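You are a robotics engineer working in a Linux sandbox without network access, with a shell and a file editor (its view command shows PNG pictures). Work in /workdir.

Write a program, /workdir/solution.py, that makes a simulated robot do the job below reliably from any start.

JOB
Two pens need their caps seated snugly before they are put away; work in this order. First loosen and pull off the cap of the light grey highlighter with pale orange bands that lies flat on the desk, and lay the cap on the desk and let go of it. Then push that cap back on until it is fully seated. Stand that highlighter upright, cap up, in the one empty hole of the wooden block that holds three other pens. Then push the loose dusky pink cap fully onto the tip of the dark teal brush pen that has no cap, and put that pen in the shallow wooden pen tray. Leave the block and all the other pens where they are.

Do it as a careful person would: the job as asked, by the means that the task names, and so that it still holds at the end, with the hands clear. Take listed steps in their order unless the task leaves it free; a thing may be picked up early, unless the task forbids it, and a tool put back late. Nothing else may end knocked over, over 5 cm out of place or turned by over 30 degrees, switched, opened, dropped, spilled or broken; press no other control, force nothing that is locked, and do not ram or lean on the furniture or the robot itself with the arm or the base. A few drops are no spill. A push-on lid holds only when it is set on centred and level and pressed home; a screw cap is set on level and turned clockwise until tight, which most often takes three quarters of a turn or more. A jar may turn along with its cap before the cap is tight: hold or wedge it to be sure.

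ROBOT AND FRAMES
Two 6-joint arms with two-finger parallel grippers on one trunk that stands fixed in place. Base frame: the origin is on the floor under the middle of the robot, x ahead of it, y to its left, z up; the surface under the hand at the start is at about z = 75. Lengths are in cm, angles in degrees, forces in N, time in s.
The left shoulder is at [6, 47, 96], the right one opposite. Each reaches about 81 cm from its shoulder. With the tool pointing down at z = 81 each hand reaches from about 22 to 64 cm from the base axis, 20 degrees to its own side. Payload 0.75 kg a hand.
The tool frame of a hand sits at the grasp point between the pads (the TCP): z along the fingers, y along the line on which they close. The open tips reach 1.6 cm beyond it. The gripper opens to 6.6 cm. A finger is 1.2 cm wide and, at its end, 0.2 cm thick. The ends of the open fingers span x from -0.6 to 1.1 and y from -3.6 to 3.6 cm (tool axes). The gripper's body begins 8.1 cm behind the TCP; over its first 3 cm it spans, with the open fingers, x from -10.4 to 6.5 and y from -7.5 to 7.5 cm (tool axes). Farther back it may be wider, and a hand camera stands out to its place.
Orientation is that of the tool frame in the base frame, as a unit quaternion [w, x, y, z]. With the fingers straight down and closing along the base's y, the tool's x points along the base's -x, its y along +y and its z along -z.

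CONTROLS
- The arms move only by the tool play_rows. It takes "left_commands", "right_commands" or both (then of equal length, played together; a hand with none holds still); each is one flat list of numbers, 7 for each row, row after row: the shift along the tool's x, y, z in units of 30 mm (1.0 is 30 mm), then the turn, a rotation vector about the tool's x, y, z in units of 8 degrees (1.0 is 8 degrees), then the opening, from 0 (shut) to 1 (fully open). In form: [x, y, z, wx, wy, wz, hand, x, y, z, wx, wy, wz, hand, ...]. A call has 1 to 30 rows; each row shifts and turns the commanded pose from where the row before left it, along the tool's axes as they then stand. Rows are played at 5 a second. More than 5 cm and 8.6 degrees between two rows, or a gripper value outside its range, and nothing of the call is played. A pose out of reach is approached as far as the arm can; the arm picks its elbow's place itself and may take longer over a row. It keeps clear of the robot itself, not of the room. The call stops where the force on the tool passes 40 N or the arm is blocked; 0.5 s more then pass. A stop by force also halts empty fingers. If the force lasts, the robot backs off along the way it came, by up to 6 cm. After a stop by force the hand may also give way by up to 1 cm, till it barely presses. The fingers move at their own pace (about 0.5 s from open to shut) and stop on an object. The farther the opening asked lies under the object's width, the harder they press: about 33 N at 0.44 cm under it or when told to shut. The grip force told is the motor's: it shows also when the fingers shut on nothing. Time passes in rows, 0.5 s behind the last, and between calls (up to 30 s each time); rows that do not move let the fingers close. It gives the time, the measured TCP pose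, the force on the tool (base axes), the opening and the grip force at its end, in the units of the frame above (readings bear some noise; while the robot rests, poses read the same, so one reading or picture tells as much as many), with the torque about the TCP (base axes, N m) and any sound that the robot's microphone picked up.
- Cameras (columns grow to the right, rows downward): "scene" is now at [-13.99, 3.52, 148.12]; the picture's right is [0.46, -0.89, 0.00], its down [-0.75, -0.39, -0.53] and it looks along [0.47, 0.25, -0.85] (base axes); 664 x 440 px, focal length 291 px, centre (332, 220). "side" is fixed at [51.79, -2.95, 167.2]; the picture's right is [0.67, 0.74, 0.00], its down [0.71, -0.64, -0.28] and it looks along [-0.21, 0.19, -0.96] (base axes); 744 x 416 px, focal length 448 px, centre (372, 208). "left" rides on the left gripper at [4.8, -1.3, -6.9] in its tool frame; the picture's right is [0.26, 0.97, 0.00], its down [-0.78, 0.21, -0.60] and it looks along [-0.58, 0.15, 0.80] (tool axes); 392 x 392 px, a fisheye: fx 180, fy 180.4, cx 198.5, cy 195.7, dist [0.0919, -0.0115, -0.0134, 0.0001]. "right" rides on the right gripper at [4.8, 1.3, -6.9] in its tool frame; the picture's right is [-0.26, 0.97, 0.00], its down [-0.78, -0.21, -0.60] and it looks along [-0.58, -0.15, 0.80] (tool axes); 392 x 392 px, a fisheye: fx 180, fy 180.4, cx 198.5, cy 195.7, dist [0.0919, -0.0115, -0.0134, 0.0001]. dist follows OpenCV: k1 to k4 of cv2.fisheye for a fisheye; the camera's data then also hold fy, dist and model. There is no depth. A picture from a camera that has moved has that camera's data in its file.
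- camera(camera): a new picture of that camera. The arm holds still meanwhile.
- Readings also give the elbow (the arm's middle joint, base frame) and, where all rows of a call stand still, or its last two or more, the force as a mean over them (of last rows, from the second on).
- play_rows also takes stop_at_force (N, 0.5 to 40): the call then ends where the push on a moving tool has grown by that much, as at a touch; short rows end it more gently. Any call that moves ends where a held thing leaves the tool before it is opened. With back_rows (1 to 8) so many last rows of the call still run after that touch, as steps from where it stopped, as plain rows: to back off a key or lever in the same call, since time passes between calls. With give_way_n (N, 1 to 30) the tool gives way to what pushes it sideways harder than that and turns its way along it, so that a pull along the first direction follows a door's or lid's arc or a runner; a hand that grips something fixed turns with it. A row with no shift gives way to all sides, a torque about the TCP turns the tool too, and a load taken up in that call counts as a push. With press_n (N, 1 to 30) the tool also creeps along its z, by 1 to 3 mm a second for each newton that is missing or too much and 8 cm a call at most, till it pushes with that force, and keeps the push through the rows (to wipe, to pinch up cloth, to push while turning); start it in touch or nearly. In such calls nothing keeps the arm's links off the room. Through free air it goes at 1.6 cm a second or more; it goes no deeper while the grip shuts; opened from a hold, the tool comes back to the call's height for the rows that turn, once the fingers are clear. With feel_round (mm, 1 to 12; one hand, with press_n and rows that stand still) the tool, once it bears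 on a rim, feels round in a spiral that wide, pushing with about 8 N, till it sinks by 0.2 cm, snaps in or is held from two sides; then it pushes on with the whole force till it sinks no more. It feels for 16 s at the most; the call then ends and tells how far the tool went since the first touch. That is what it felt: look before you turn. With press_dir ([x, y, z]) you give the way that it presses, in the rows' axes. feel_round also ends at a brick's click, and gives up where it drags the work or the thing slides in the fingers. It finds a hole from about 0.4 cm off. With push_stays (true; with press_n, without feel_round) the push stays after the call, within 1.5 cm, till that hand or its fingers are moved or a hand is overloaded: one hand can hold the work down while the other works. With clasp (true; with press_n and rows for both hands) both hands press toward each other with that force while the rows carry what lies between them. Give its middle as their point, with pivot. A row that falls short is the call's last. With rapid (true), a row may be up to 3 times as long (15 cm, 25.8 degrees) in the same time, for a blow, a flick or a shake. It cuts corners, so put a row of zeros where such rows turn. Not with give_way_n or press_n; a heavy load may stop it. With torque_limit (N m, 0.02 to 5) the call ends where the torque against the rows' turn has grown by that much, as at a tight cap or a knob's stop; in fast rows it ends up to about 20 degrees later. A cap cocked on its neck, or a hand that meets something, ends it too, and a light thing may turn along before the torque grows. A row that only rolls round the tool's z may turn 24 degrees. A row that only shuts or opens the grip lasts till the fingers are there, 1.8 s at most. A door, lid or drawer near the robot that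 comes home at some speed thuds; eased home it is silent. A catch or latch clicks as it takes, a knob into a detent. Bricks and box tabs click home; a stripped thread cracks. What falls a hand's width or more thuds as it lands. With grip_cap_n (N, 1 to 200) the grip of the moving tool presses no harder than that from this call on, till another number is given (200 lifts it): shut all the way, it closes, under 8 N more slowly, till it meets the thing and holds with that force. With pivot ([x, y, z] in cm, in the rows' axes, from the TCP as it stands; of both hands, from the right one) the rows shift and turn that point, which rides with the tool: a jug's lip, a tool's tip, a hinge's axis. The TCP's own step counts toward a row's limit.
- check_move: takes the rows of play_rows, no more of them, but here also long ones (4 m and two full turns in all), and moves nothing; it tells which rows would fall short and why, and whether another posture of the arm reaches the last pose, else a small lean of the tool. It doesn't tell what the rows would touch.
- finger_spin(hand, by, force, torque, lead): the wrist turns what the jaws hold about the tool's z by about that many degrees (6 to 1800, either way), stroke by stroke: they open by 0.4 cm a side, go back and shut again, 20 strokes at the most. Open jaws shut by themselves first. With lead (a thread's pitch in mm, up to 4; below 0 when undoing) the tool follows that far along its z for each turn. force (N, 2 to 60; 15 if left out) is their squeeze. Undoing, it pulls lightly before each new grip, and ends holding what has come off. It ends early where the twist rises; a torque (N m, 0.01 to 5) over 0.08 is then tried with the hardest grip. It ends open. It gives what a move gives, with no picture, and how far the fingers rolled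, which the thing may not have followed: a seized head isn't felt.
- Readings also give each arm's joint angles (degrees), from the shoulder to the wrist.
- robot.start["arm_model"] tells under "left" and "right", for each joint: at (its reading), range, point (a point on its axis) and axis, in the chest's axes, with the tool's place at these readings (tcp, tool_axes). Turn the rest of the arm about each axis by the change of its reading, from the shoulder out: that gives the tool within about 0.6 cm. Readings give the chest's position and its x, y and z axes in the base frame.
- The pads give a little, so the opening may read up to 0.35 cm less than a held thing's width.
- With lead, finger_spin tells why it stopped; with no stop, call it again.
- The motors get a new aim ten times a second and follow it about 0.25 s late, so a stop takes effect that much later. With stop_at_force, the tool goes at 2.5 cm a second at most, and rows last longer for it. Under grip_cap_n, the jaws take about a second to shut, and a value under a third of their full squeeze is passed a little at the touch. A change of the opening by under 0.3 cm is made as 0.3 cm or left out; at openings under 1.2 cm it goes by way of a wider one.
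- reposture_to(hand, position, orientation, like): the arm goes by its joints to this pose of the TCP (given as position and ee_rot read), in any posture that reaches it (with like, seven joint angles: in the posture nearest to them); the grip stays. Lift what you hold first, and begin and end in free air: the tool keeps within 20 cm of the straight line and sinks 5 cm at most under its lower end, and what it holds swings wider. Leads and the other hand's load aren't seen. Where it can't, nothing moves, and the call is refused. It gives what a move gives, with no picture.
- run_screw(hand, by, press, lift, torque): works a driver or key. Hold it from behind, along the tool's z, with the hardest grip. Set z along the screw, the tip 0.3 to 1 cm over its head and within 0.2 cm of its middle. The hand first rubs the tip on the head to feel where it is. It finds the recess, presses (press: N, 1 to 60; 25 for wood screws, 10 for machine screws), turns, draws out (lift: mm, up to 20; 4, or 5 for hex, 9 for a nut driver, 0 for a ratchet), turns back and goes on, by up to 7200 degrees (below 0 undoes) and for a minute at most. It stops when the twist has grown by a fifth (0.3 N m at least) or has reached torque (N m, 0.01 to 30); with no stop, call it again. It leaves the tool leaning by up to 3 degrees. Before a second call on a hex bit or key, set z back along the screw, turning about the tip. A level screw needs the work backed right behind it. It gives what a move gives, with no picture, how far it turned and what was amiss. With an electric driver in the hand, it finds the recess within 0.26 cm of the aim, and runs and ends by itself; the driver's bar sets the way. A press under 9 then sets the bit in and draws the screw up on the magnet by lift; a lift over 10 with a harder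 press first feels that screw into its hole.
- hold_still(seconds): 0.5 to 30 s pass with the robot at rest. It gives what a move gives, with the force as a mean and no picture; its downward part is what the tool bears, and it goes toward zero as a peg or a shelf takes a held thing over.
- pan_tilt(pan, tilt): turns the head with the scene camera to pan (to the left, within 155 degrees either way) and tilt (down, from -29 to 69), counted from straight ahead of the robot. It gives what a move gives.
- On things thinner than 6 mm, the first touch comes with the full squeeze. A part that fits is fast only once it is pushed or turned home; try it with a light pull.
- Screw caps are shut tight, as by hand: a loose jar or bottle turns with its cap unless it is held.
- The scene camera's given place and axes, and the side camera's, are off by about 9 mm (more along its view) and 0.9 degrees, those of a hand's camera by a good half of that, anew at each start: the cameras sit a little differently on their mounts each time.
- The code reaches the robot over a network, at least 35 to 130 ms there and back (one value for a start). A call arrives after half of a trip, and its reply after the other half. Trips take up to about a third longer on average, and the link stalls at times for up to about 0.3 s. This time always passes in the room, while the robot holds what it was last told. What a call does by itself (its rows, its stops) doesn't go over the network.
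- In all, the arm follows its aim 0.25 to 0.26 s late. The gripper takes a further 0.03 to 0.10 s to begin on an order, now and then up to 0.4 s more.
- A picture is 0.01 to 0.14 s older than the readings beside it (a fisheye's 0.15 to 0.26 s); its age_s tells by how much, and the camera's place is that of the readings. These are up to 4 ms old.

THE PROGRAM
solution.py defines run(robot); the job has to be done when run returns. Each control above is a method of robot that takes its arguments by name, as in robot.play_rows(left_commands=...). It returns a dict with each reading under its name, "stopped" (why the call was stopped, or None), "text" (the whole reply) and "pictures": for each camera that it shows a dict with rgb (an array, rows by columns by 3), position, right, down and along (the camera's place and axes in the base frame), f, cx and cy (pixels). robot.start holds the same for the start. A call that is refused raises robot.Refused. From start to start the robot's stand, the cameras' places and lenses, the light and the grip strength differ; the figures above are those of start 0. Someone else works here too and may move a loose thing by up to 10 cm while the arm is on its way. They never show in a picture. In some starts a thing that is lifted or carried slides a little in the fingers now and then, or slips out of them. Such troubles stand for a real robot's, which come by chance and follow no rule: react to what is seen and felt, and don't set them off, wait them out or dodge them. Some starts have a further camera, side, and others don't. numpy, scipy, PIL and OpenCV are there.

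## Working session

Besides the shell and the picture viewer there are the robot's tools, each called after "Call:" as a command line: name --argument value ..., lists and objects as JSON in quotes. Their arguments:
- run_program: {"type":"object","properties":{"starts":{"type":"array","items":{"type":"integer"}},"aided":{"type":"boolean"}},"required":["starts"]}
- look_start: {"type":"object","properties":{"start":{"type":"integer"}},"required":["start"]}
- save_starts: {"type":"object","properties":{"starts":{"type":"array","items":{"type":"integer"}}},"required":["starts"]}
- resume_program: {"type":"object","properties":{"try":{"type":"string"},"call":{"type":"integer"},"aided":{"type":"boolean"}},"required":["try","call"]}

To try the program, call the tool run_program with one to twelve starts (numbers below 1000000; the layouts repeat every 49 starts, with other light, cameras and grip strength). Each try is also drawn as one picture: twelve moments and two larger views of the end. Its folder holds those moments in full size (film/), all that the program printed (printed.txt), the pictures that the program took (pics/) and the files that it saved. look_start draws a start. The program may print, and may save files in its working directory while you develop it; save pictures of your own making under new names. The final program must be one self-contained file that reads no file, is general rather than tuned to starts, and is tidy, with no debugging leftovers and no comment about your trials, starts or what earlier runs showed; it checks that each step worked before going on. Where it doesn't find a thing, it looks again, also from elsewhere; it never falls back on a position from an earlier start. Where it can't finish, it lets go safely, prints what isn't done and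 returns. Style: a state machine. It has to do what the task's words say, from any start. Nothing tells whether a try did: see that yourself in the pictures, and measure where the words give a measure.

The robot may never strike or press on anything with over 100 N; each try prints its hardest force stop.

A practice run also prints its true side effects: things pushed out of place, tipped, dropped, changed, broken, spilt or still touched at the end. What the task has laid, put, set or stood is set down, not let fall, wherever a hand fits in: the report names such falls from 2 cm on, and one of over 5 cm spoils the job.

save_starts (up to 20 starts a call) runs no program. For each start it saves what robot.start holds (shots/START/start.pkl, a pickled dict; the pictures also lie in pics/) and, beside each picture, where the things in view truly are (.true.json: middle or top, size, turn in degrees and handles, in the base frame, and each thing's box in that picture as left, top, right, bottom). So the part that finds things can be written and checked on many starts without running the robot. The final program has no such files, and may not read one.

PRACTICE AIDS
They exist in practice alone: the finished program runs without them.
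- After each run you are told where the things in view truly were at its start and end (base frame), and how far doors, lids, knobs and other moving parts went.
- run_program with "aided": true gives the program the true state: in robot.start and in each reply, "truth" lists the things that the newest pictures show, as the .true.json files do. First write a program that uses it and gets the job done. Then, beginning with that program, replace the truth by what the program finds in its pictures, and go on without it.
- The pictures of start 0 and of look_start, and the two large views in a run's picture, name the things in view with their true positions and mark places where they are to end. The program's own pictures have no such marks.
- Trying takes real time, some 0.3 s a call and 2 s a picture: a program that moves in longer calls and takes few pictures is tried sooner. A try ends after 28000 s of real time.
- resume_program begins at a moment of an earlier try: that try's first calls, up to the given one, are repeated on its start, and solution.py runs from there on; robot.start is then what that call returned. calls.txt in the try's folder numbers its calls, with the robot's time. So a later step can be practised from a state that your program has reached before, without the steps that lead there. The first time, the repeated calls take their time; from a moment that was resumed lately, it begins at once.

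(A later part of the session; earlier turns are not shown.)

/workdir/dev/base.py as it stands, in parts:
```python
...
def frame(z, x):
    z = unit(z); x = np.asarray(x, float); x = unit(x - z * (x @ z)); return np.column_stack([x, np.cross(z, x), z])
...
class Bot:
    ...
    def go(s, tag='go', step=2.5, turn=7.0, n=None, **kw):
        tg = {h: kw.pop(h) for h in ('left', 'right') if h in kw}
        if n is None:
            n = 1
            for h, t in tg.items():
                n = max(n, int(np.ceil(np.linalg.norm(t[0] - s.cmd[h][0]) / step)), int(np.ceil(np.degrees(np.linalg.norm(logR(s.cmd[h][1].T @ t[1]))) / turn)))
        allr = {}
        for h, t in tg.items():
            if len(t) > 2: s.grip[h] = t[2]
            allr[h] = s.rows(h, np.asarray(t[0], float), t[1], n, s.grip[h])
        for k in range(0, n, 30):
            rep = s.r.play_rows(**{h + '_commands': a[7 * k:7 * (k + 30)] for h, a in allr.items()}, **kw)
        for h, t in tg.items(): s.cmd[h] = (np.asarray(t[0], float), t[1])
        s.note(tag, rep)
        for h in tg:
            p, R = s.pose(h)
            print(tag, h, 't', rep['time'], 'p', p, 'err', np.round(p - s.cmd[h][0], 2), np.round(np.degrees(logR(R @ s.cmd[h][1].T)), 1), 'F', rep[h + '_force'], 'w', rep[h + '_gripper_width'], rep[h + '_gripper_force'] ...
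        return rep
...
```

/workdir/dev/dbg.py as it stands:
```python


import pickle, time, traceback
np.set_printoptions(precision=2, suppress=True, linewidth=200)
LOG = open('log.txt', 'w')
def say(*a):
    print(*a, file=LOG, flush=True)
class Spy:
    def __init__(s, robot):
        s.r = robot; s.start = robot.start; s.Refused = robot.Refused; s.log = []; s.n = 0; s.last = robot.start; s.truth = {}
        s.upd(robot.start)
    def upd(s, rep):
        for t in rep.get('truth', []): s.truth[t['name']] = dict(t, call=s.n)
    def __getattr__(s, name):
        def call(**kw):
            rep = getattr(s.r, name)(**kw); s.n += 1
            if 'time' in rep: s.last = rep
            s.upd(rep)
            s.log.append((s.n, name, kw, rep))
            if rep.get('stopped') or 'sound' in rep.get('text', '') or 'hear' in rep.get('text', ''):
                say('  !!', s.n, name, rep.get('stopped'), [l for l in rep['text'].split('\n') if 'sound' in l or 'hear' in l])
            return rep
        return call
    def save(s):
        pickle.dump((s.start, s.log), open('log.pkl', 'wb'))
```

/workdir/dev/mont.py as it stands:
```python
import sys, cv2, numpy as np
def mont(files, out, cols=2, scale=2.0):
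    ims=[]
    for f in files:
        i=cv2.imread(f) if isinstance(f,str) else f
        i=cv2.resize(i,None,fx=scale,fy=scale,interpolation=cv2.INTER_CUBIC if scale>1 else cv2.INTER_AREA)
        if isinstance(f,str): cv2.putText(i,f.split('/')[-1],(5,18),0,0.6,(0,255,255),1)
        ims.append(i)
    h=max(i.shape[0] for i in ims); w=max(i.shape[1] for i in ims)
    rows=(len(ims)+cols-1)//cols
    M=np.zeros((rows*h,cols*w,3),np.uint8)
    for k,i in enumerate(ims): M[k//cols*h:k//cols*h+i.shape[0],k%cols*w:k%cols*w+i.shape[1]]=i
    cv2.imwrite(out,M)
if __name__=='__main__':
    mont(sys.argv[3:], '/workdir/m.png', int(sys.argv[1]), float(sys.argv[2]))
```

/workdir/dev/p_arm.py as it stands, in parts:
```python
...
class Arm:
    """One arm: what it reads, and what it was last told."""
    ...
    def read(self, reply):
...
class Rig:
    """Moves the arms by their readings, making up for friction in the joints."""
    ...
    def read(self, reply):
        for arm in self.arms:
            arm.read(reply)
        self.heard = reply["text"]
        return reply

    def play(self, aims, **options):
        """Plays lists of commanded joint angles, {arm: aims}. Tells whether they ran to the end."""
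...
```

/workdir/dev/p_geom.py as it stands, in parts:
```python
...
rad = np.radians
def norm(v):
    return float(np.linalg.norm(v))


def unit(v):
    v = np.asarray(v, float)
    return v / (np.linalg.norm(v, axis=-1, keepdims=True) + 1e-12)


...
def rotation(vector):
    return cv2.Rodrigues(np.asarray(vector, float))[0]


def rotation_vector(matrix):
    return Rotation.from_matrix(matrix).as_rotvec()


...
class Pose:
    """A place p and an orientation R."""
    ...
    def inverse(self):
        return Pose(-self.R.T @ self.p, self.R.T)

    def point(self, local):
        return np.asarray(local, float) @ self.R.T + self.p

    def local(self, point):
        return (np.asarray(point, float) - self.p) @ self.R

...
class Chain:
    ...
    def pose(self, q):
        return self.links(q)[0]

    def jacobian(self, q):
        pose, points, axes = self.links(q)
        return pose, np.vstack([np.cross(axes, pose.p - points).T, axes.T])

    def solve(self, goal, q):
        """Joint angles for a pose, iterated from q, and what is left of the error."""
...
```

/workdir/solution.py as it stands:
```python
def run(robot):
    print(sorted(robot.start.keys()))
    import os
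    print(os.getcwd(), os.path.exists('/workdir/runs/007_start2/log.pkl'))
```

```bash
cd /workdir/dev; cat >> dbg.py <<'E'
def restore_aims(rig, folder, call):
    st, log = pickle.load(open(f'/workdir/runs/{folder}/log.pkl', 'rb'))
    for a in rig.arms:
        b = Arm(st, a.side); P = b.chain.pose(b.q)
        for n, name, kw, rep in log:
            if n > call: break
            for r in np.reshape(kw.get(a.side + '_commands', []), (-1, 7)):
                P = P * Pose(r[:3] * 3, rotation(rad(r[3:6] * 8))); a.opening = r[6]
        a.aim = a.chain.solve(P, a.q)[0]; say('aim-q', np.degrees(a.aim - a.q))
E
cat > e6.py <<'E'
K = np.array([110, 200, 200, 55, 55, 55.]) * 100
def run(robot):
    robot = Spy(robot); rig = Rig(robot); L, R = rig.arms
    restore_aims(rig, '007_start2', 33)
    def cam(c, names=('apricot highlighter', 'apricot highlighter cap')):
        robot.camera(camera=c)
        say(robot.n, [(robot.truth[n]['centre'], robot.truth[n]['yaw'], robot.truth[n]['tilt']) for n in names], 'd', round(norm(tr(names[0]) - tr(names[1])), 2))
    def tr(n): return np.array(robot.truth[n]['centre'])
    try:
        cam('left')
        ax = unit(tr('apricot highlighter cap') - tr('apricot highlighter'))
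        q0 = {a: a.q.copy() for a in rig.arms}; p0 = {a: a.pose for a in rig.arms}; aim0 = {a: a.aim.copy() for a in rig.arms}
        def push(F, tag):
            aims = {}
            for a, sg in ((R, 1), (L, -1)):
                J = a.chain.jacobian(a.q)[1]
                aims[a] = [aim0[a] + J[:3].T @ (sg * F * ax) / K] * 3
            rig.play(aims)
            for x in (R, L): say(robot.n, tag, F, x.side, x.pose.p - p0[x].p, np.degrees(rotation_vector(x.pose.R @ p0[x].R.T)), 'F', x.force, 'aim-q', np.degrees(x.aim - x.q), x.width)
        for F in np.arange(-1, -12, -1):
            push(F, 'pull')
            if 'pop' in rig.heard: break
        cam('left'); cam('right')
        for F in np.arange(0, 27, 2):
            push(F, 'push')
            if F % 4 == 0: cam('left')
            if 'heard' in rig.heard: say(rig.heard); break
        cam('left'); cam('right')
        for F in np.arange(0, -12, -1):
            push(F, 'pull')
            if 'pop' in rig.heard: break
        cam('left')
    except Exception:
        say(traceback.format_exc())
    finally:
        robot.save()
E
cat p_geom.py p_arm.py dbg.py e6.py > ../solution.py
```

```text
(no output)
```

Call:
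resume_program --try "007_start2" --call 33 --aided true

```text
start 2: the program ran to its end; ended at 75 s after 27 calls; force stops 0; side effects: highlighter apricot is still touched; highlighter apricot/cap is still touched; picture: runs/009_start2/film.png
truly, at the start (base frame, cm): apricot highlighter middle [54.2, -8.0, 75.6], turned -90.0 degrees; marker stand's hole top [52.0, -0.9, 75.4], turned -90.0 degrees; rose brush pen middle [54.0, 18.0, 75.5], turned -90.0 degrees; pen tray top [33.0, 21.0, 75.5], turned -90.0 degrees; cocoa brush pen middle [32.6, 23.4, 76.0], turned -90.0 degrees; mist brush pen middle [32.7, 21.3, 76.0], turned -90.0 degrees; sky brush pen middle [32.5, 25.4, 76.0], turned -90.0 degrees; plum brush pen middle [32.7, 27.5, 76.0], turned -90.0 degrees; brick brush pen middle [32.5, 19.3, 76.0], turned -90.0 degrees; blush highlighter cap middle [51.9, 1.7, 87.2], turned 0.0 degrees; cocoa pen cap middle [40.1, 23.4, 76.1], turned -90.0 degrees; sky pen cap middle [40.0, 25.4, 76.1], turned -90.0 degrees; mist pen cap middle [40.2, 21.3, 76.1], turned -90.0 degrees; coral brush pen middle [32.6, 29.5, 76.0], turned -90.0 degrees; pen tray middle [33.0, 21.0, 75.8], turned -90.0 degrees; brick pen cap middle [40.0, 19.3, 76.1], turned -90.0 degrees
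truly, at the end (base frame, cm): apricot highlighter middle [34.9, -11.8, 85.1], turned 0.0 degrees; marker stand's hole top [52.2, -0.6, 75.4], turned -90.0 degrees; rose brush pen middle [54.0, 18.0, 75.5], turned -90.0 degrees; pen tray top [33.0, 21.0, 75.5], turned -90.0 degrees; apricot highlighter cap middle [34.5, -5.6, 84.0], turned 2.0 degrees; rose pen cap middle [35.6, 2.0, 75.6], turned -90.0 degrees; eraser middle [25.0, -23.0, 75.6], turned -90.0 degrees; misspelt label middle [49.5, -19.0, 75.0], turned -66.0 degrees; blush highlighter middle [52.2, 2.0, 81.6], turned 0.0 degrees; blush highlighter cap middle [52.1, 2.0, 87.2], turned 1.0 degrees; sepia fineliner middle [52.2, 4.6, 81.6], turned 1.0 degrees; sepia fineliner cap middle [52.1, 4.6, 87.2], turned 1.0 degrees; marker stand middle [52.2, 3.3, 77.9], turned -90.0 degrees; black fineliner middle [52.2, 7.2, 81.6], turned 1.0 degrees; black fineliner cap middle [52.0, 7.2, 87.2], turned 1.0 degrees; label printer's power key middle [56.6, -18.4, 78.8], slid to -0.0 (shut 0.0, open 0.2)
truly, parts that move: label printer's power key slides from 0 (shut) to 2 (open) mm: -0 at the start, -0 to -0 on the way, -0 at the end
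```

```bash
cd /workdir; cut -c1-200 runs/009_start2/log.txt
```

```text
aim-q [ 0.13 -0.63 -0.06 -0.33 -0.1   0.6 ]
aim-q [ 0.17 -0.5  -0.06 -0.5  -0.31  0.44]
1 [([34.6, -11.4, 85.1], 1.0, 101), ([34.1, -5.9, 84.0], 1.0, 101)] d 5.63
2 pull -1 right [ 0.01 -0.01  0.01] [-0.07  0.08  0.04] F [ 0.9  1.2 -1.6] aim-q [ 0.02 -0.57  0.09 -0.56 -0.4   0.35] 0.99
2 pull -1 left [ 0.01 -0.01  0.01] [0. 0. 0.] F [0.1 1.6 0.2] aim-q [ 0.02 -0.56  0.07 -0.23 -0.05  0.64] 1.01
3 pull -2 right [ 0.05 -0.02  0.05] [ 0.19 -0.01  0.04] F [ 2.7  4.5 -1.6] aim-q [-0.05 -0.51  0.03 -0.91 -0.27  0.67] 0.99
3 pull -2 left [ 0.05 -0.02  0.05] [-0.19 -0.11 -0.17] F [ 1.5 -7.4  1. ] aim-q [-0.   -0.48  0.07  0.48 -0.04  0.16] 1.01
4 pull -3 right [ 0.03 -0.01  0.05] [-0.01 -0.19  0.04] F [ 2.9  5.7 -2.2] aim-q [-0.34 -0.44  0.03 -0.79 -0.07  0.45] 0.99
4 pull -3 left [ 0.04 -0.02  0.04] [-0.05 -0.03 -0.21] F [-0.4 -3.  -0.7] aim-q [-0.11 -0.38  0.18  0.45  0.14  0.38] 1.01
5 pull -4 right [ 0.04 -0.01  0.04] [ 0.07 -0.08 -0.04] F [ 9.2 11.2 -0.6] aim-q [-0.45 -0.5   0.05 -1.07 -0.04  0.5 ] 0.99
5 pull -4 left [ 0.08 -0.04  0.02] [-0.25 -0.04 -0.23] F [  2.1 -13.5   0.5] aim-q [-0.17 -0.4   0.3   0.89  0.13 -0.01] 1.01
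6 pull -5 right [0.04 0.   0.03] [ 0.15 -0.16 -0.07] F [ 9.5 11.4 -2.2] aim-q [-0.62 -0.47 -0.01 -1.28  0.16  0.6 ] 0.99
6 pull -5 left [ 0.08 -0.02  0.02] [-0.19  0.08 -0.14] F [  1.7 -10.3   1.1] aim-q [-0.29 -0.28  0.42  0.73  0.24  0.18] 1.01
  !! 7 play_rows None ['heard: pop']
7 pull -6 right [ 0.42 -0.53 -0.1 ] [-0.49 -0.51 -0.19] F [ 8.7  6.9 -1.5] aim-q [-0.21 -0.48  0.05 -0.53  0.14  0.52] 0.99
7 pull -6 left [ 0.44  0.44 -0.21] [0.08 0.54 0.96] F [ 0.6 -1.3  1.2] aim-q [-0.08 -0.23  0.38 -0.3   0.19  0.63] 1.01
8 [([35.0, -11.9, 84.9], 0.0, 101), ([34.5, -5.4, 83.8], 2.0, 100)] d 6.61
9 [([35.0, -11.9, 84.9], 0.0, 101), ([34.5, -5.4, 83.8], 2.0, 100)] d 6.61
10 push 0 right [ 0.   -0.12 -0.04] [-0.46 -0.05 -0.08] F [-0.9 -0.9 -2.6] aim-q [ 0.15 -0.42 -0.11 -0.04 -0.3   0.01] 0.99
10 push 0 left [ 0.01  0.11 -0.13] [-0.03  0.26  0.1 ] F [-0.2  5.8  0. ] aim-q [ 0.19 -0.63 -0.25 -0.3  -0.01  0.3 ] 1.01
11 [([34.6, -11.5, 85.0], 0.0, 101), ([34.1, -5.7, 83.9], 1.0, 100)] d 5.92
12 push 2 right [-0.04 -0.02  0.  ] [-0.08 -0.07 -0.  ] F [6.9 0.4 0.9] aim-q [ 0.46 -0.38 -0.25 -0.14 -0.33  0.39] 0.99
12 push 2 left [ 0.01  0.07 -0.05] [ 0.06  0.02 -0.06] F [-3.4  7.3 -0.4] aim-q [ 0.42 -0.72 -0.44 -0.37 -0.13  0.44] 1.01
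13 push 4 right [-0.04 -0.02  0.  ] [-0.2  -0.14 -0.08] F [ 3.3 -5.4  0.6] aim-q [ 0.74 -0.3  -0.33  0.24 -0.35  0.22] 0.99
13 push 4 left [ 0.03  0.06 -0.03] [-0.16  0.18  0.14] F [-2.1 11.6  1.1] aim-q [ 0.64 -0.86 -0.55 -0.82 -0.2   0.31] 1.01
14 [([34.6, -11.4, 85.0], 1.0, 101), ([34.1, -5.8, 84.0], 1.0, 101)] d 5.71
15 push 6 right [-0.03 -0.03  0.  ] [-0.28 -0.25  0.  ] F [ -3.3 -11.4  -0.8] aim-q [ 1.05 -0.26 -0.36  0.66 -0.45  0.19] 0.99
15 push 6 left [ 0.03  0.05 -0.03] [-0.16  0.18  0.14] F [-1.4 14.9 -2.4] aim-q [ 0.87 -1.   -0.73 -1.08 -0.26  0.33] 1.01
16 push 8 right [-0.06 -0.04 -0.01] [-0.43 -0.24  0.04] F [ -0.7 -13.6   0.9] aim-q [ 1.32 -0.23 -0.41  1.09 -0.61  0.04] 0.99
16 push 8 left [ 0.02  0.03 -0.05] [0.12 0.14 0.03] F [-2.5 14.4 -1.3] aim-q [ 1.1  -1.13 -0.87 -1.47 -0.19  0.75] 1.01
17 [([34.6, -11.4, 85.0], 1.0, 101), ([34.1, -5.9, 84.0], 1.0, 100)] d 5.61
  !! 18 play_rows None ['heard: snap']
18 push 10 right [-0.08  0.04  0.  ] [-0.48 -0.39  0.27] F [ -2.8 -17.9   2. ] aim-q [ 1.51 -0.25 -0.31  1.52 -0.75  0.02] 0.99
18 push 10 left [-0.01 -0.01 -0.04] [-0.01  0.2   0.03] F [-2.6 22.1 -2.1] aim-q [ 1.29 -1.27 -1.03 -1.7  -0.26  0.63] 1.01
time: 67.5
left_position: [33.56, -5.01, 84.51]
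left_ee_rot: [0.161, -0.531, 0.631, -0.541]
left_force: [-2.6, 22.1, -2.1]
left_mean force: [-2.69, 20.55, -2.01]
left_moment: [-0.02, -0.19, 0.02]
left_gripper_width: 1.01
left_gripper_force: 22.7
left_joint angles: [74.0, 41.0, 0.0, 99.0, -117.1, 42.9, -104.4]
left_elbow: [12.69, 23.8, 114.71]
right_position: [35.47, -11.99, 87.13]
right_ee_rot: [-0.312, 0.706, 0.636, 0.017]
right_force: [-2.8, -17.9, 2.0]
right_mean force: [-2.82, -17.62, 0.95]
right_moment: [0.03, 0.25, 0.15]
right_gripper_width: 0.99
right_gripper_force: 23.1
right_joint angles: [34.9, 28.9, 0.0, 93.7, 40.4, 66.5, 111.2]
right_elbow: [22.21, -35.71, 119.41]
left joints allow a turn about the tool's z of: [70.0, -80.0]
right joints allow a turn about the tool's z of: [60.0, -280.0]
chest position: [0.0, -0.0, 96.01]
chest axes: [[1.0, 0.0, 0.0], [0.0, 1.0, 0.0], [0.0, 0.0, 1.0]]
head pan, tilt: [8.4, 49.3]
heard: snap
19 [([34.5, -11.4, 85.0], 1.0, 101), ([34.1, -5.9, 84.0], 1.0, 100)] d 5.6
20 [([34.5, -11.4, 85.0], 1.0, 101), ([34.1, -5.9, 84.0], 1.0, 100)] d 5.6
21 pull 0 right [ 0.03 -0.06  0.09] [-0.16 -0.18  0.08] F [-5.7 -4.3 -1.5] aim-q [ 0.17 -0.34 -0.02 -0.2  -0.37  0.29] 0.99
21 pull 0 left [ 0.1  -0.06  0.05] [-0.41  0.14 -0.09] F [ 1.2 -5.   0.6] aim-q [ 0.3  -0.63 -0.    0.18  0.08 -0.04] 1.01
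22 pull -1 right [ 0.04 -0.05  0.09] [-0.16 -0.18  0.08] F [-1.5 -1.  -2.2] aim-q [-0.   -0.38  0.05 -0.33 -0.32  0.28] 0.99
22 pull -1 left [ 0.11 -0.05  0.06] [-0.13  0.01 -0.08] F [-0.7  3.6  0. ] aim-q [ 0.16 -0.56  0.16  0.04  0.1   0.46] 1.01
23 pull -2 right [ 0.07 -0.06  0.11] [-0.01 -0.19  0.04] F [ 1.2  3.9 -1.1] aim-q [-0.09 -0.37  0.04 -0.61 -0.24  0.44] 0.99
23 pull -2 left [ 0.14 -0.06  0.09] [-0.27 -0.07 -0.04] F [ 0.9 -7.5  0.2] aim-q [ 0.06 -0.53  0.28  0.29  0.01  0.29] 1.01
24 pull -3 right [ 0.07 -0.06  0.11] [-0.01 -0.19  0.04] F [ 3.7  5.2 -1.7] aim-q [-0.26 -0.39  0.07 -0.75 -0.19  0.44] 0.99
24 pull -3 left [ 0.13 -0.05  0.09] [-0.27 -0.07 -0.04] F [ 1.1 -2.1 -0.1] aim-q [-0.06 -0.45  0.35  0.42  0.03  0.27] 1.01
25 pull -4 right [ 0.08 -0.07  0.11] [ 0.06 -0.27  0.01] F [-0.2  2.8 -1.9] aim-q [-0.4  -0.34 -0.   -0.94 -0.01  0.55] 0.99
25 pull -4 left [ 0.14 -0.06  0.11] [-0.38 -0.12 -0.19] F [  3.  -11.8  -0.2] aim-q [-0.12 -0.37  0.36  0.96  0.08 -0.07] 1.01
  !! 26 play_rows None ['heard: pop']
26 pull -5 right [ 0.35 -0.4   0.02] [-0.48 -0.36 -0.16] F [ 0.6  1.3 -1.1] aim-q [-0.2  -0.45  0.23 -0.43 -0.15  0.24] 0.99
26 pull -5 left [ 0.41  0.27 -0.06] [-0.16  0.31  0.7 ] F [ 1.1 -5.   0. ] aim-q [-0.01 -0.31  0.44  0.    0.1   0.42] 1.01
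27 [([34.9, -11.8, 85.1], 0.0, 101), ([34.5, -5.6, 84.0], 2.0, 101)] d 6.31
```

```bash
cd /workdir; python3 - <<'E'
import cv2, numpy as np, json
tiles=[]
for s in range(0,30):
    row=[]
    for cam,name in (('right','apricot highlighter'),('left','rose brush pen'),('right','rose pen cap')):
        im=cv2.imread(f'shots/{s}/pics/000_{cam}.png'); tr=json.load(open(f'shots/{s}/pics/000_{cam}.true.json'))
        tr=tr if isinstance(tr,list) else tr.get('things',tr)
        if s==0 and cam=='left': print(str(tr)[:700])
    im=np.hstack([cv2.imread(f'shots/{s}/pics/000_{c}.png') for c in ('left','right')])
    tiles.append(cv2.resize(im,None,fx=.5,fy=.5,interpolation=cv2.INTER_AREA))
M=np.vstack([np.hstack(tiles[k*5:k*5+5]) for k in range(6)])
cv2.imwrite('m.png',M)
E
```

```text
[{'name': 'apricot highlighter', 'centre': [54.2, -3.0, 75.6], 'size': [1.1, 1.1, 12.4], 'yaw': -90.0, 'tilt': 90, 'foot_top_z': [75.0, 76.1], 'box': [90, 148, 97, 165]}, {'name': "marker stand's hole", 'top': [52.0, 4.1, 75.4], 'size': [1.4, 1.4], 'yaw': -90.0}, {'name': 'rose brush pen', 'centre': [54.1, 23.0, 75.5], 'size': [1.0, 1.0, 17.9], 'yaw': -90.0, 'tilt': 90, 'foot_top_z': [75.0, 76.0], 'box': [179, 155, 191, 211]}, {'name': 'pen tray', 'top': [33.0, 26.0, 75.5], 'size': [24.0, 19.8], 'yaw': -90.0}, {'name': 'blush highlighter cap', 'centre': [51.9, 6.7, 87.2], 'size': [1.4, 1.1, 3.6], 'yaw': 0.0, 'tilt': 0, 'foot_top_z': [85.4, 89.0]}, {'name': 'sepia fineliner cap', 'centre': [5
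```

View /workdir/m.png

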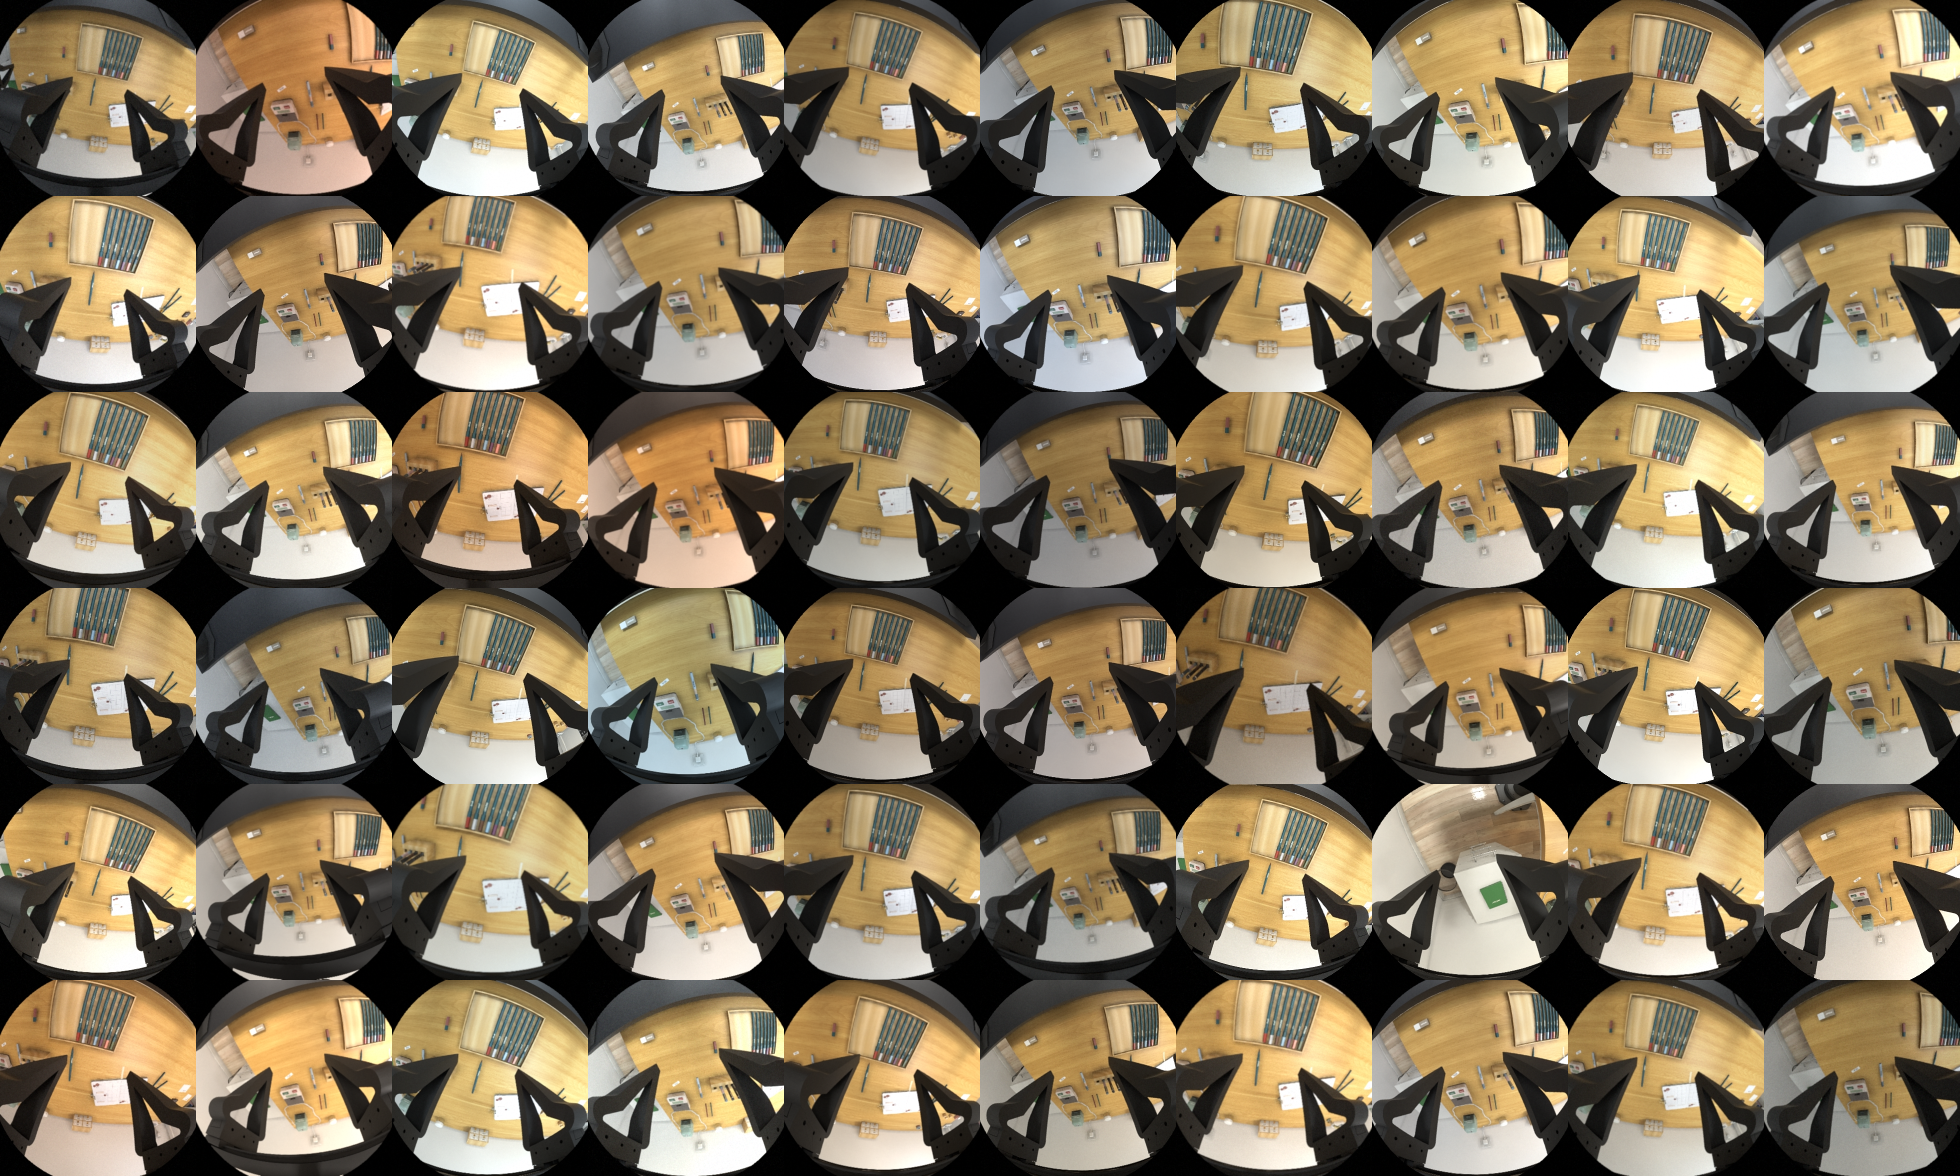

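```bash
cd /workdir; P=runs/004_start0/pics; Q=runs/004_start1/pics; ls $Q; python3 dev/mont.py 3 1.6 $P/003_left.png $P/010_left.png $P/013_left.png $Q/004_right.png $Q/011_right.png $Q/014_right.png
```

```text
000_left.json
000_left.png
000_right.json
000_right.png
000_scene.json
000_scene.png
000_side.json
000_side.png
003_left.json
003_left.png
004_right.json
004_right.png
007_left.json
007_left.png
008_right.json
008_right.png
010_left.json
010_left.png
011_right.json
011_right.png
013_left.json
013_left.png
014_right.json
014_right.png
017_left.json
017_left.png
018_right.json
018_right.png
```

View /workdir/m.png

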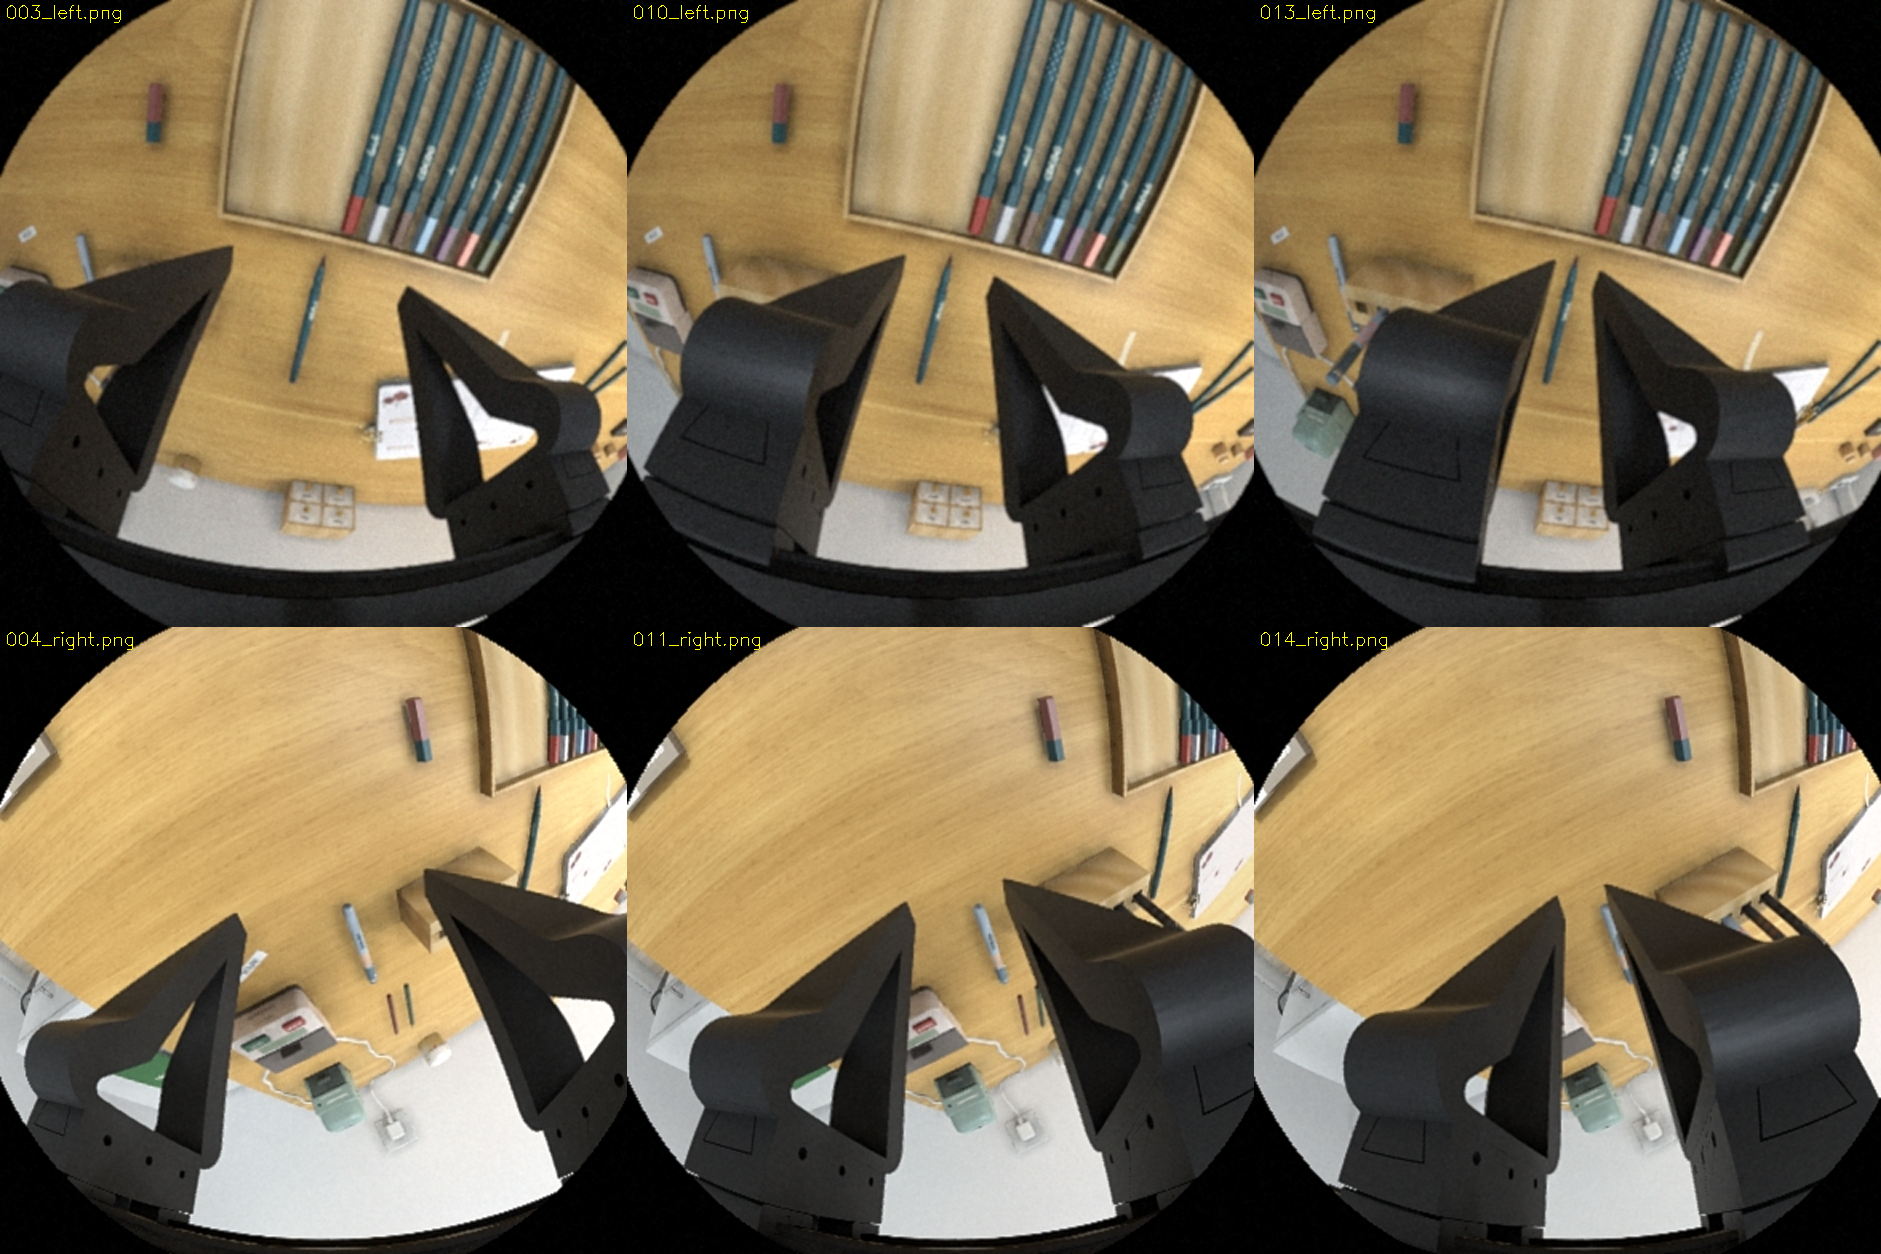

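```bash
cd /workdir/dev; cat > p_see.py <<'E'


# ---------------------------------------------------------------- seeing

def colour_features(rgb):
    """Logarithmic redness, blueness and brightness: their differences do not depend on the light."""
    r, g, b = np.moveaxis(np.log(np.asarray(rgb, np.float32) + 14), -1, 0)
    return np.stack([1.3 * (r - g), b - g, 0.15 * (r + g + b)], axis=-1)


def likeness(seen, expected):
    """From 0 to 1: how well the colour step over an edge agrees with the expected one."""
    size = (expected ** 2).sum(-1)
    along = (seen * expected).sum(-1) / size
    aside = (seen ** 2).sum(-1) / size - along ** 2
    return np.exp(-2.0 * np.log(np.maximum(along, 1e-3)) ** 2 - 5.0 * aside)


class Body:
    """A pose that is to be estimated, in its parent's frame, and how far it may be off (cm and degrees)."""

    def __init__(self, pose, slack, parent=None):
        self.prior, self.pose, self.parent = pose, pose, parent
        self.slack = np.maximum(np.r_[slack[:3], rad(slack[3:])], 1e-4)

    def place(self):
        return self.parent.place() * self.pose if self.parent else self.pose

    def line(self):
        return [self] + (self.parent.line() if self.parent else [])

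    def offset(self):
        change = self.prior.inverse() * self.pose
        return np.r_[change.p, rotation_vector(change.R)]


class View:
    """One picture, with its lens and the body of its camera."""

    def __init__(self, picture, camera):
        self.camera, self.rgb = camera, picture["rgb"]
        self.focal = np.array([picture["f"], picture.get("fy", picture["f"])], np.float32)
        self.centre = np.array([picture["cx"], picture["cy"]], np.float32) - 0.5
        self.fisheye = picture.get("dist") if picture.get("model") == "fisheye" else None
        self.features = colour_features(cv2.GaussianBlur(self.rgb.astype(np.float32), (0, 0), 0.6))
        rows, columns = self.rgb.shape[:2]
        self.clear = np.zeros((rows, columns), np.float32)
        self.clear[2:-2, 2:-2] = 1
        if self.fisheye is not None:
            self.clear *= np.hypot(*(np.mgrid[:rows, :columns] - self.centre[::-1, None, None])) < 0.53 * rows

    def project(self, points):
        """Pixels of points in the camera's frame."""
        flat, ahead = points[..., :2], points[..., 2:]
        if self.fisheye is None:
            return flat / np.maximum(ahead, 1e-3) * self.focal + self.centre
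        off = np.sqrt((flat ** 2).sum(-1, keepdims=True)) + 1e-6
        angle = np.arctan2(off, ahead)
        square = np.minimum(angle * angle, 1.7)
        k1, k2, k3, k4 = self.fisheye
        bent = angle * (1 + square * (k1 + square * (k2 + square * (k3 + square * k4))))
        return flat * (bent / off) * self.focal + self.centre

    def pixels(self, points):
        return self.project(self.camera.place().local(points))

    @staticmethod
    def sample(image, pixels):
        """Values of an image at pixels that come as an array of three axes."""
        return cv2.remap(image, pixels.astype(np.float32), None, cv2.INTER_LINEAR)

    def hide(self, polygon, margin=2):
        """Leaves out what lies behind a polygon of pixels."""
        corners = [np.round(np.clip(polygon, -2000, 2000)).astype(np.int32)]
        cv2.fillPoly(self.clear, corners, 0)
        cv2.polylines(self.clear, corners, True, 0, margin)

    def trace(self, shape, places, turns):
        """A shape's edge points at many poses: in its own frame, as pixels, their outward normals, probe depths."""
        camera = self.camera.place()
        places, turns = camera.local(places).astype(np.float32), (camera.R.T @ turns).astype(np.float32)
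        own, tangents = shape.edges(-np.einsum("ki,kij->kj", places, turns))
        points = own @ turns.transpose(0, 2, 1) + places[:, None]
        pixels = self.project(points)
        along = unit(self.project(points + 0.05 * tangents @ turns.transpose(0, 2, 1)) - pixels)
        depths = np.maximum(shape.depth * self.focal[0] / np.linalg.norm(points, axis=-1), 1.2)
        return own, pixels, along[..., ::-1] * np.float32([1, -1]), depths

    def agreement(self, shape, places, turns):
        """For many poses, how well each edge point shows, and whether it is in sight."""
        _, pixels, normals, depths = self.trace(shape, places, turns)
        inner, outer = pixels - normals * depths[..., None], pixels + normals * depths[..., None]
        clear = self.sample(self.clear, inner) * self.sample(self.clear, outer)
        step = self.sample(self.features, inner) - self.sample(self.features, outer)
        return shape.likeness(step) * clear, clear

    def score(self, shape, places, turns):
        """For many poses, the share of a shape's outline that shows."""
        good, clear = self.agreement(shape, places, turns)
        return good @ shape.weight / (0.75 * clear @ shape.weight + 0.25 * shape.weight.sum())

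    def rate(self, shape, pose):
        return float(self.score(shape, pose.p[None], pose.R[None])[0])

    def measure(self, shape, pose, reach):
        """Finds a shape's edges near a pose: points in the base frame, normals, offsets in pixels, weights."""
        own, pixels, normals, depths = (part[0] for part in self.trace(shape, pose.p[None], pose.R[None]))
        offsets = np.arange(-reach, reach + 0.1, 0.5)
        line = pixels[:, None] + normals[:, None] * offsets[:, None]
        span = (normals * np.minimum(depths, 2.5)[:, None])[:, None]
        step = self.sample(self.features, line - span) - self.sample(self.features, line + span)
        clear = self.sample(self.clear, line - span) * self.sample(self.clear, line + span)
        good = shape.likeness(step.transpose(1, 0, 2)).T * clear
        best = np.argmax(good * np.exp(-0.5 * (offsets / reach) ** 2), axis=1)
        rows = np.arange(len(best))
        fine = offsets[best, None] + np.arange(-2.5, 2.6, 0.5)
        profile = self.sample(self.rgb.astype(np.float32), pixels[:, None] + normals[:, None] * fine[..., None])
        fall = (np.diff(profile, axis=1) * (profile[:, -1:] - profile[:, :1])).sum(-1)
        fall = np.maximum(fall - 0.3 * fall.max(axis=1, keepdims=True), 0) + 1e-6
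        found = (fall * (fine[:, 1:] - 0.25)).sum(1) / fall.sum(1)
        return pose.point(own), normals, found, good[rows, best] * shape.weight


def climb(view, shape, body, seeds=None, pull=0.015, keep=24):
    """Local maxima of a shape's score over the body's slack, the best first: (score, pose in the parent)."""
    chance = np.random.default_rng(0)
    base = body.parent.place() * body.prior if body.parent else body.prior

    def rated(offsets):
        turns = base.R @ Rotation.from_rotvec(offsets[:, 3:]).as_matrix()
        scores = [view.score(shape, base.point(offsets[k:k + 2000, :3]), turns[k:k + 2000])
                  for k in range(0, len(offsets), 2000)]
        return np.concatenate(scores) - pull * ((offsets / body.slack) ** 2).sum(1)

    if seeds is None:
        seeds = np.vstack([body.offset(), chance.normal(size=(1500, 6)) * body.slack])
    best = seeds[np.argsort(-rated(seeds))[:keep]]
    stride = np.minimum(body.slack, [1.5, 0.4, 0.5, 0.05, 0.08, 0.08])
    for size in np.geomspace(1.0, 0.08, 12):
        tried = best[:, None] + chance.normal(size=(len(best), 14, 6)) * stride * size * chance.uniform(
            size=(len(best), 14, 6))
        tried[:, 0] = best
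        scores = rated(tried.reshape(-1, 6)).reshape(len(best), -1)
        best, scores = tried[np.arange(len(best)), scores.argmax(1)], scores.max(1)
    return [(float(scores[k]), body.prior * Pose(best[k, :3], rotation(best[k, 3:]))) for k in np.argsort(-scores)]


def fit(sights, reaches=(6, 5, 4, 3, 2.5, 2, 2)):
    """Moves bodies until the outlines lie on the edges in the pictures. Sights are (view, shape, body)."""
    bodies = list({id(b): b for view, _, body in sights for b in body.line() + view.camera.line()}.values())
    for reach in reaches:
        rows, errors, weights = [], [], []
        for view, shape, body in sights:
            points, normals, found, good = view.measure(shape, body.place(), reach)
            slope = np.stack([((view.pixels(points + 0.01 * e) - view.pixels(points)) * normals).sum(1) / 0.01
                              for e in np.eye(3)], axis=1)
            row = np.zeros((len(points), len(bodies), 6))
            for sign, line in ((1, body.line()), (-1, view.camera.line())):
                for link in line:
                    place = link.place()
                    row[:, bodies.index(link)] += sign * np.hstack(
                        [slope @ place.R, np.cross(points - place.p, slope) @ place.R])
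            rows.append(row.reshape(len(points), -1)), errors.append(found), weights.append(good)
        J, errors, weights = np.vstack(rows), np.concatenate(errors), np.concatenate(weights)
        stiffness = np.concatenate([body.slack for body in bodies]) ** -2.0
        offsets, step = np.concatenate([body.offset() for body in bodies]), np.zeros(J.shape[1])
        for scale in (reach, reach / 2, reach / 3, reach / 4):
            w = weights / (1 + ((errors - J @ step) / scale) ** 2) ** 2
            step = np.linalg.solve(J.T @ (J * w[:, None]) + np.diag(stiffness), J.T @ (w * errors) - stiffness * offsets)
        for body, change in zip(bodies, step.reshape(-1, 6)):
            body.pose = body.pose * Pose(change[:3], rotation(change[3:]))


class Outline:
    """Straight edges (start, end, inner colour, outer colour, probe depth); the inner side is on the right."""

    def __init__(self, edges, spacing=0.4):
        rows = []
        for start, end, inner, outer, depth in edges:
            start, end = np.array(start, float), np.array(end, float)
            count = max(int(norm(end - start) / spacing), 2)
            rows += [(start + (end - start) * (k + 0.5) / count, unit(end - start), inner, outer, depth)
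                     for k in range(count)]
        self.points, self.tangents, inner, outer, self.depth = (np.array(part, np.float32) for part in zip(*rows))
        self.contrast = colour_features(inner) - colour_features(outer)
        self.weight = np.ones(len(rows), np.float32)

    def likeness(self, step):
        return likeness(step, self.contrast)

    def edges(self, eyes):
        size = (len(eyes), *self.points.shape)
        return np.broadcast_to(self.points, size), np.broadcast_to(self.tangents, size)
E
cat > lib.py <<'E'
import sys, os, pickle, json, glob, time
for f in os.environ.get('PARTS', 'p_geom p_arm p_see').split():
    exec(compile(open(f'/workdir/dev/{f}.py').read(), f + '.py', 'exec'))
np.set_printoptions(precision=2, suppress=True, linewidth=200)
from mont import mont
def tool(rep, side):
    w, x, y, z = rep[side + '_ee_rot']; return Pose(rep[side + '_position'], Rotation.from_quat([x, y, z, w]).as_matrix())
def campose(p):
    return Pose(p['position'], Rotation.from_matrix(np.array([p['right'], p['down'], p['along']]).T).as_matrix())
def shots(folder):
    """(n, side, picture, last readings, truth)"""
    st, log = pickle.load(open(f'/workdir/runs/{folder}/log.pkl', 'rb'))
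    last = st; out = [(0, c, p, st, {t['name']: t for t in st.get('truth', [])}) for c, p in st['pictures'].items()]
    for n, name, kw, rep in log:
        if 'left_position' in rep: last = rep
        for c, p in rep.get('pictures', {}).items(): out.append((n, c, p, last, {t['name']: t for t in rep.get('truth', [])}))
    return out
def start(s): return pickle.load(open(f'/workdir/shots/{s}/start.pkl', 'rb'))
def overlay(view, items, Z=3, reach=3, crop=None, text=''):
    im = cv2.resize(np.ascontiguousarray(view.rgb[..., ::-1]), None, fx=Z, fy=Z, interpolation=cv2.INTER_CUBIC)
    cs, _ = cv2.findContours(cv2.resize((view.clear > .5).astype(np.uint8), None, fx=Z, fy=Z, interpolation=cv2.INTER_NEAREST), cv2.RETR_LIST, cv2.CHAIN_APPROX_NONE)
    cv2.drawContours(im, cs, -1, (90, 60, 0), 1)
    allp = []
    for shape, pose in items:
        pts, nor, found, good = view.measure(shape, pose, reach); px = view.pixels(pts); allp.append(px)
        for p, n, f, g in zip(px, nor, found, good / shape.weight):
            a = tuple(np.round(((p + .5) * Z - .5) * 16).clip(-1e5, 1e5).astype(int).tolist()); b = tuple(np.round(((p + n * f + .5) * Z - .5) * 16).clip(-1e5, 1e5).astype(int).tolist())
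            if g > .15: cv2.line(im, a, b, (255, 0, 255), 1, cv2.LINE_AA, 4)
            cv2.circle(im, a, 20, (0, int(255 * min(1, 2 * g)), int(255 * min(1, 2 - 2 * g))), -1, cv2.LINE_AA, 4)
    if crop:
        allp = np.vstack(allp); c = (np.clip(allp, 0, np.array(view.rgb.shape[1::-1])).max(0) + np.clip(allp, 0, np.array(view.rgb.shape[1::-1])).min(0)) / 2 * Z
        im = cv2.getRectSubPix(im, (int(crop[0] * Z), int(crop[1] * Z)), (float(round(c[0])) + .5, float(round(c[1])) + .5))
    cv2.putText(im, text, (4, 14), 0, .45, (0, 0, 0), 3); cv2.putText(im, text, (4, 14), 0, .45, (255, 255, 255), 1)
    return im
E
python3 - <<'E'
from lib import *
st=start(0)
p=st['pictures']['left']; print({k:v for k,v in p.items() if k!='rgb'})
print({k:v for k,v in st['pictures']['scene'].items() if k!='rgb'})
M=[]
for s in range(30):
    st=start(s)
    for c in SIDES:
        p=st['pictures'][c]; m=tool(st,c).inverse()*campose(p)
        if s<6: print(s,c,m.p,np.degrees(rotation_vector(m.R)),p['f'],p['cx'],p['cy'],p['dist'], tool(st,c).p)
    if s in (18,22,23): print(s,[(st['pictures'][c]['f'],tool(st,c).p) for c in SIDES])
import pickle
x=pickle.load(open('/workdir/runs/004_start0/log.pkl','rb')); print(type(x),len(x))
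E
```

```text
{'position': array([ 28.72,  23.77, 114.34]), 'right': array([-0.25,  0.97,  0.01]), 'down': array([0.78, 0.2 , 0.59]), 'along': array([ 0.57,  0.16, -0.81]), 'f': 180.0, 'cx': 198.5, 'cy': 195.7, 'fy': 180.4, 'dist': array([ 0.09, -0.01, -0.01,  0.  ]), 'model': 'fisheye', 'age_s': 0.23}
{'position': array([-13.99,   3.52, 148.12]), 'right': array([ 0.46, -0.89,  0.  ]), 'down': array([-0.75, -0.39, -0.53]), 'along': array([ 0.47,  0.25, -0.85]), 'f': 290.9, 'cx': 332.0, 'cy': 220.0, 'age_s': 0.05}
0 left [ 4.81 -1.26 -6.99] [-31.2  -23.94  72.42] 180.0 198.5 195.7 [ 0.09 -0.01 -0.01  0.  ] [ 33.48  25.06 107.32]
0 right [ 4.84  1.33 -6.93] [-25.61 -33.29 100.8 ] 180.0 198.5 195.7 [ 0.09 -0.01 -0.01  0.  ] [35.28 -2.69 98.98]
1 left [ 4.78 -1.29 -6.93] [-31.35 -24.02  72.37] 180.0 198.5 195.7 [ 0.09 -0.01 -0.01  0.  ] [ 32.35  14.39 106.2 ]
1 right [ 4.75  1.21 -6.91] [-25.77 -33.4  100.75] 180.0 198.5 195.7 [ 0.09 -0.01 -0.01  0.  ] [ 27.54  -9.11 107.97]
2 left [ 4.78 -1.31 -6.97] [-31.21 -23.86  72.46] 180.0 198.5 195.7 [ 0.09 -0.01 -0.01  0.  ] [ 34.41  23.79 104.61]
2 right [ 4.8   1.2  -6.96] [-25.52 -33.29 100.78] 180.0 198.5 195.7 [ 0.09 -0.01 -0.01  0.  ] [ 28.38  -5.89 104.32]
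3 left [ 4.75 -1.22 -7.  ] [-31.22 -23.84  72.45] 180.0 198.5 195.7 [ 0.09 -0.01 -0.01  0.  ] [36.64 29.   97.31]
3 right [ 4.69  1.34 -6.95] [-25.66 -33.26 100.81] 180.0 198.5 195.7 [ 0.09 -0.01 -0.01  0.  ] [ 35.32  -2.11 100.37]
4 left [ 4.78 -1.26 -6.95] [-31.19 -23.9   72.27] 180.0 198.5 195.7 [ 0.09 -0.01 -0.01  0.  ] [ 32.58  13.93 100.8 ]
4 right [ 4.78  1.36 -6.96] [-25.56 -33.38 100.71] 180.0 198.5 195.7 [ 0.09 -0.01 -0.01  0.  ] [ 33.92 -10.15 101.02]
5 left [ 4.79 -1.25 -6.98] [-31.   -24.    72.38] 180.0 198.5 195.7 [ 0.09 -0.01 -0.01  0.  ] [37.53 18.43 98.92]
5 right [ 4.88  1.31 -6.89] [-25.61 -33.55 100.72] 180.0 198.5 195.7 [ 0.09 -0.01 -0.01  0.  ] [ 28.03  -7.31 105.22]
18 [(180.0, array([ 40.15,  31.7 , 101.6 ])), (180.0, array([ 34.82,  -6.51, 102.59]))]
22 [(180.0, array([ 37.41,  18.73, 101.52])), (180.0, array([ 27.46,  -9.33, 107.57]))]
23 [(180.0, array([ 36.77,  19.85, 102.74])), (180.0, array([ 35.78, -67.73,  99.76]))]
<class 'list'> 65
```

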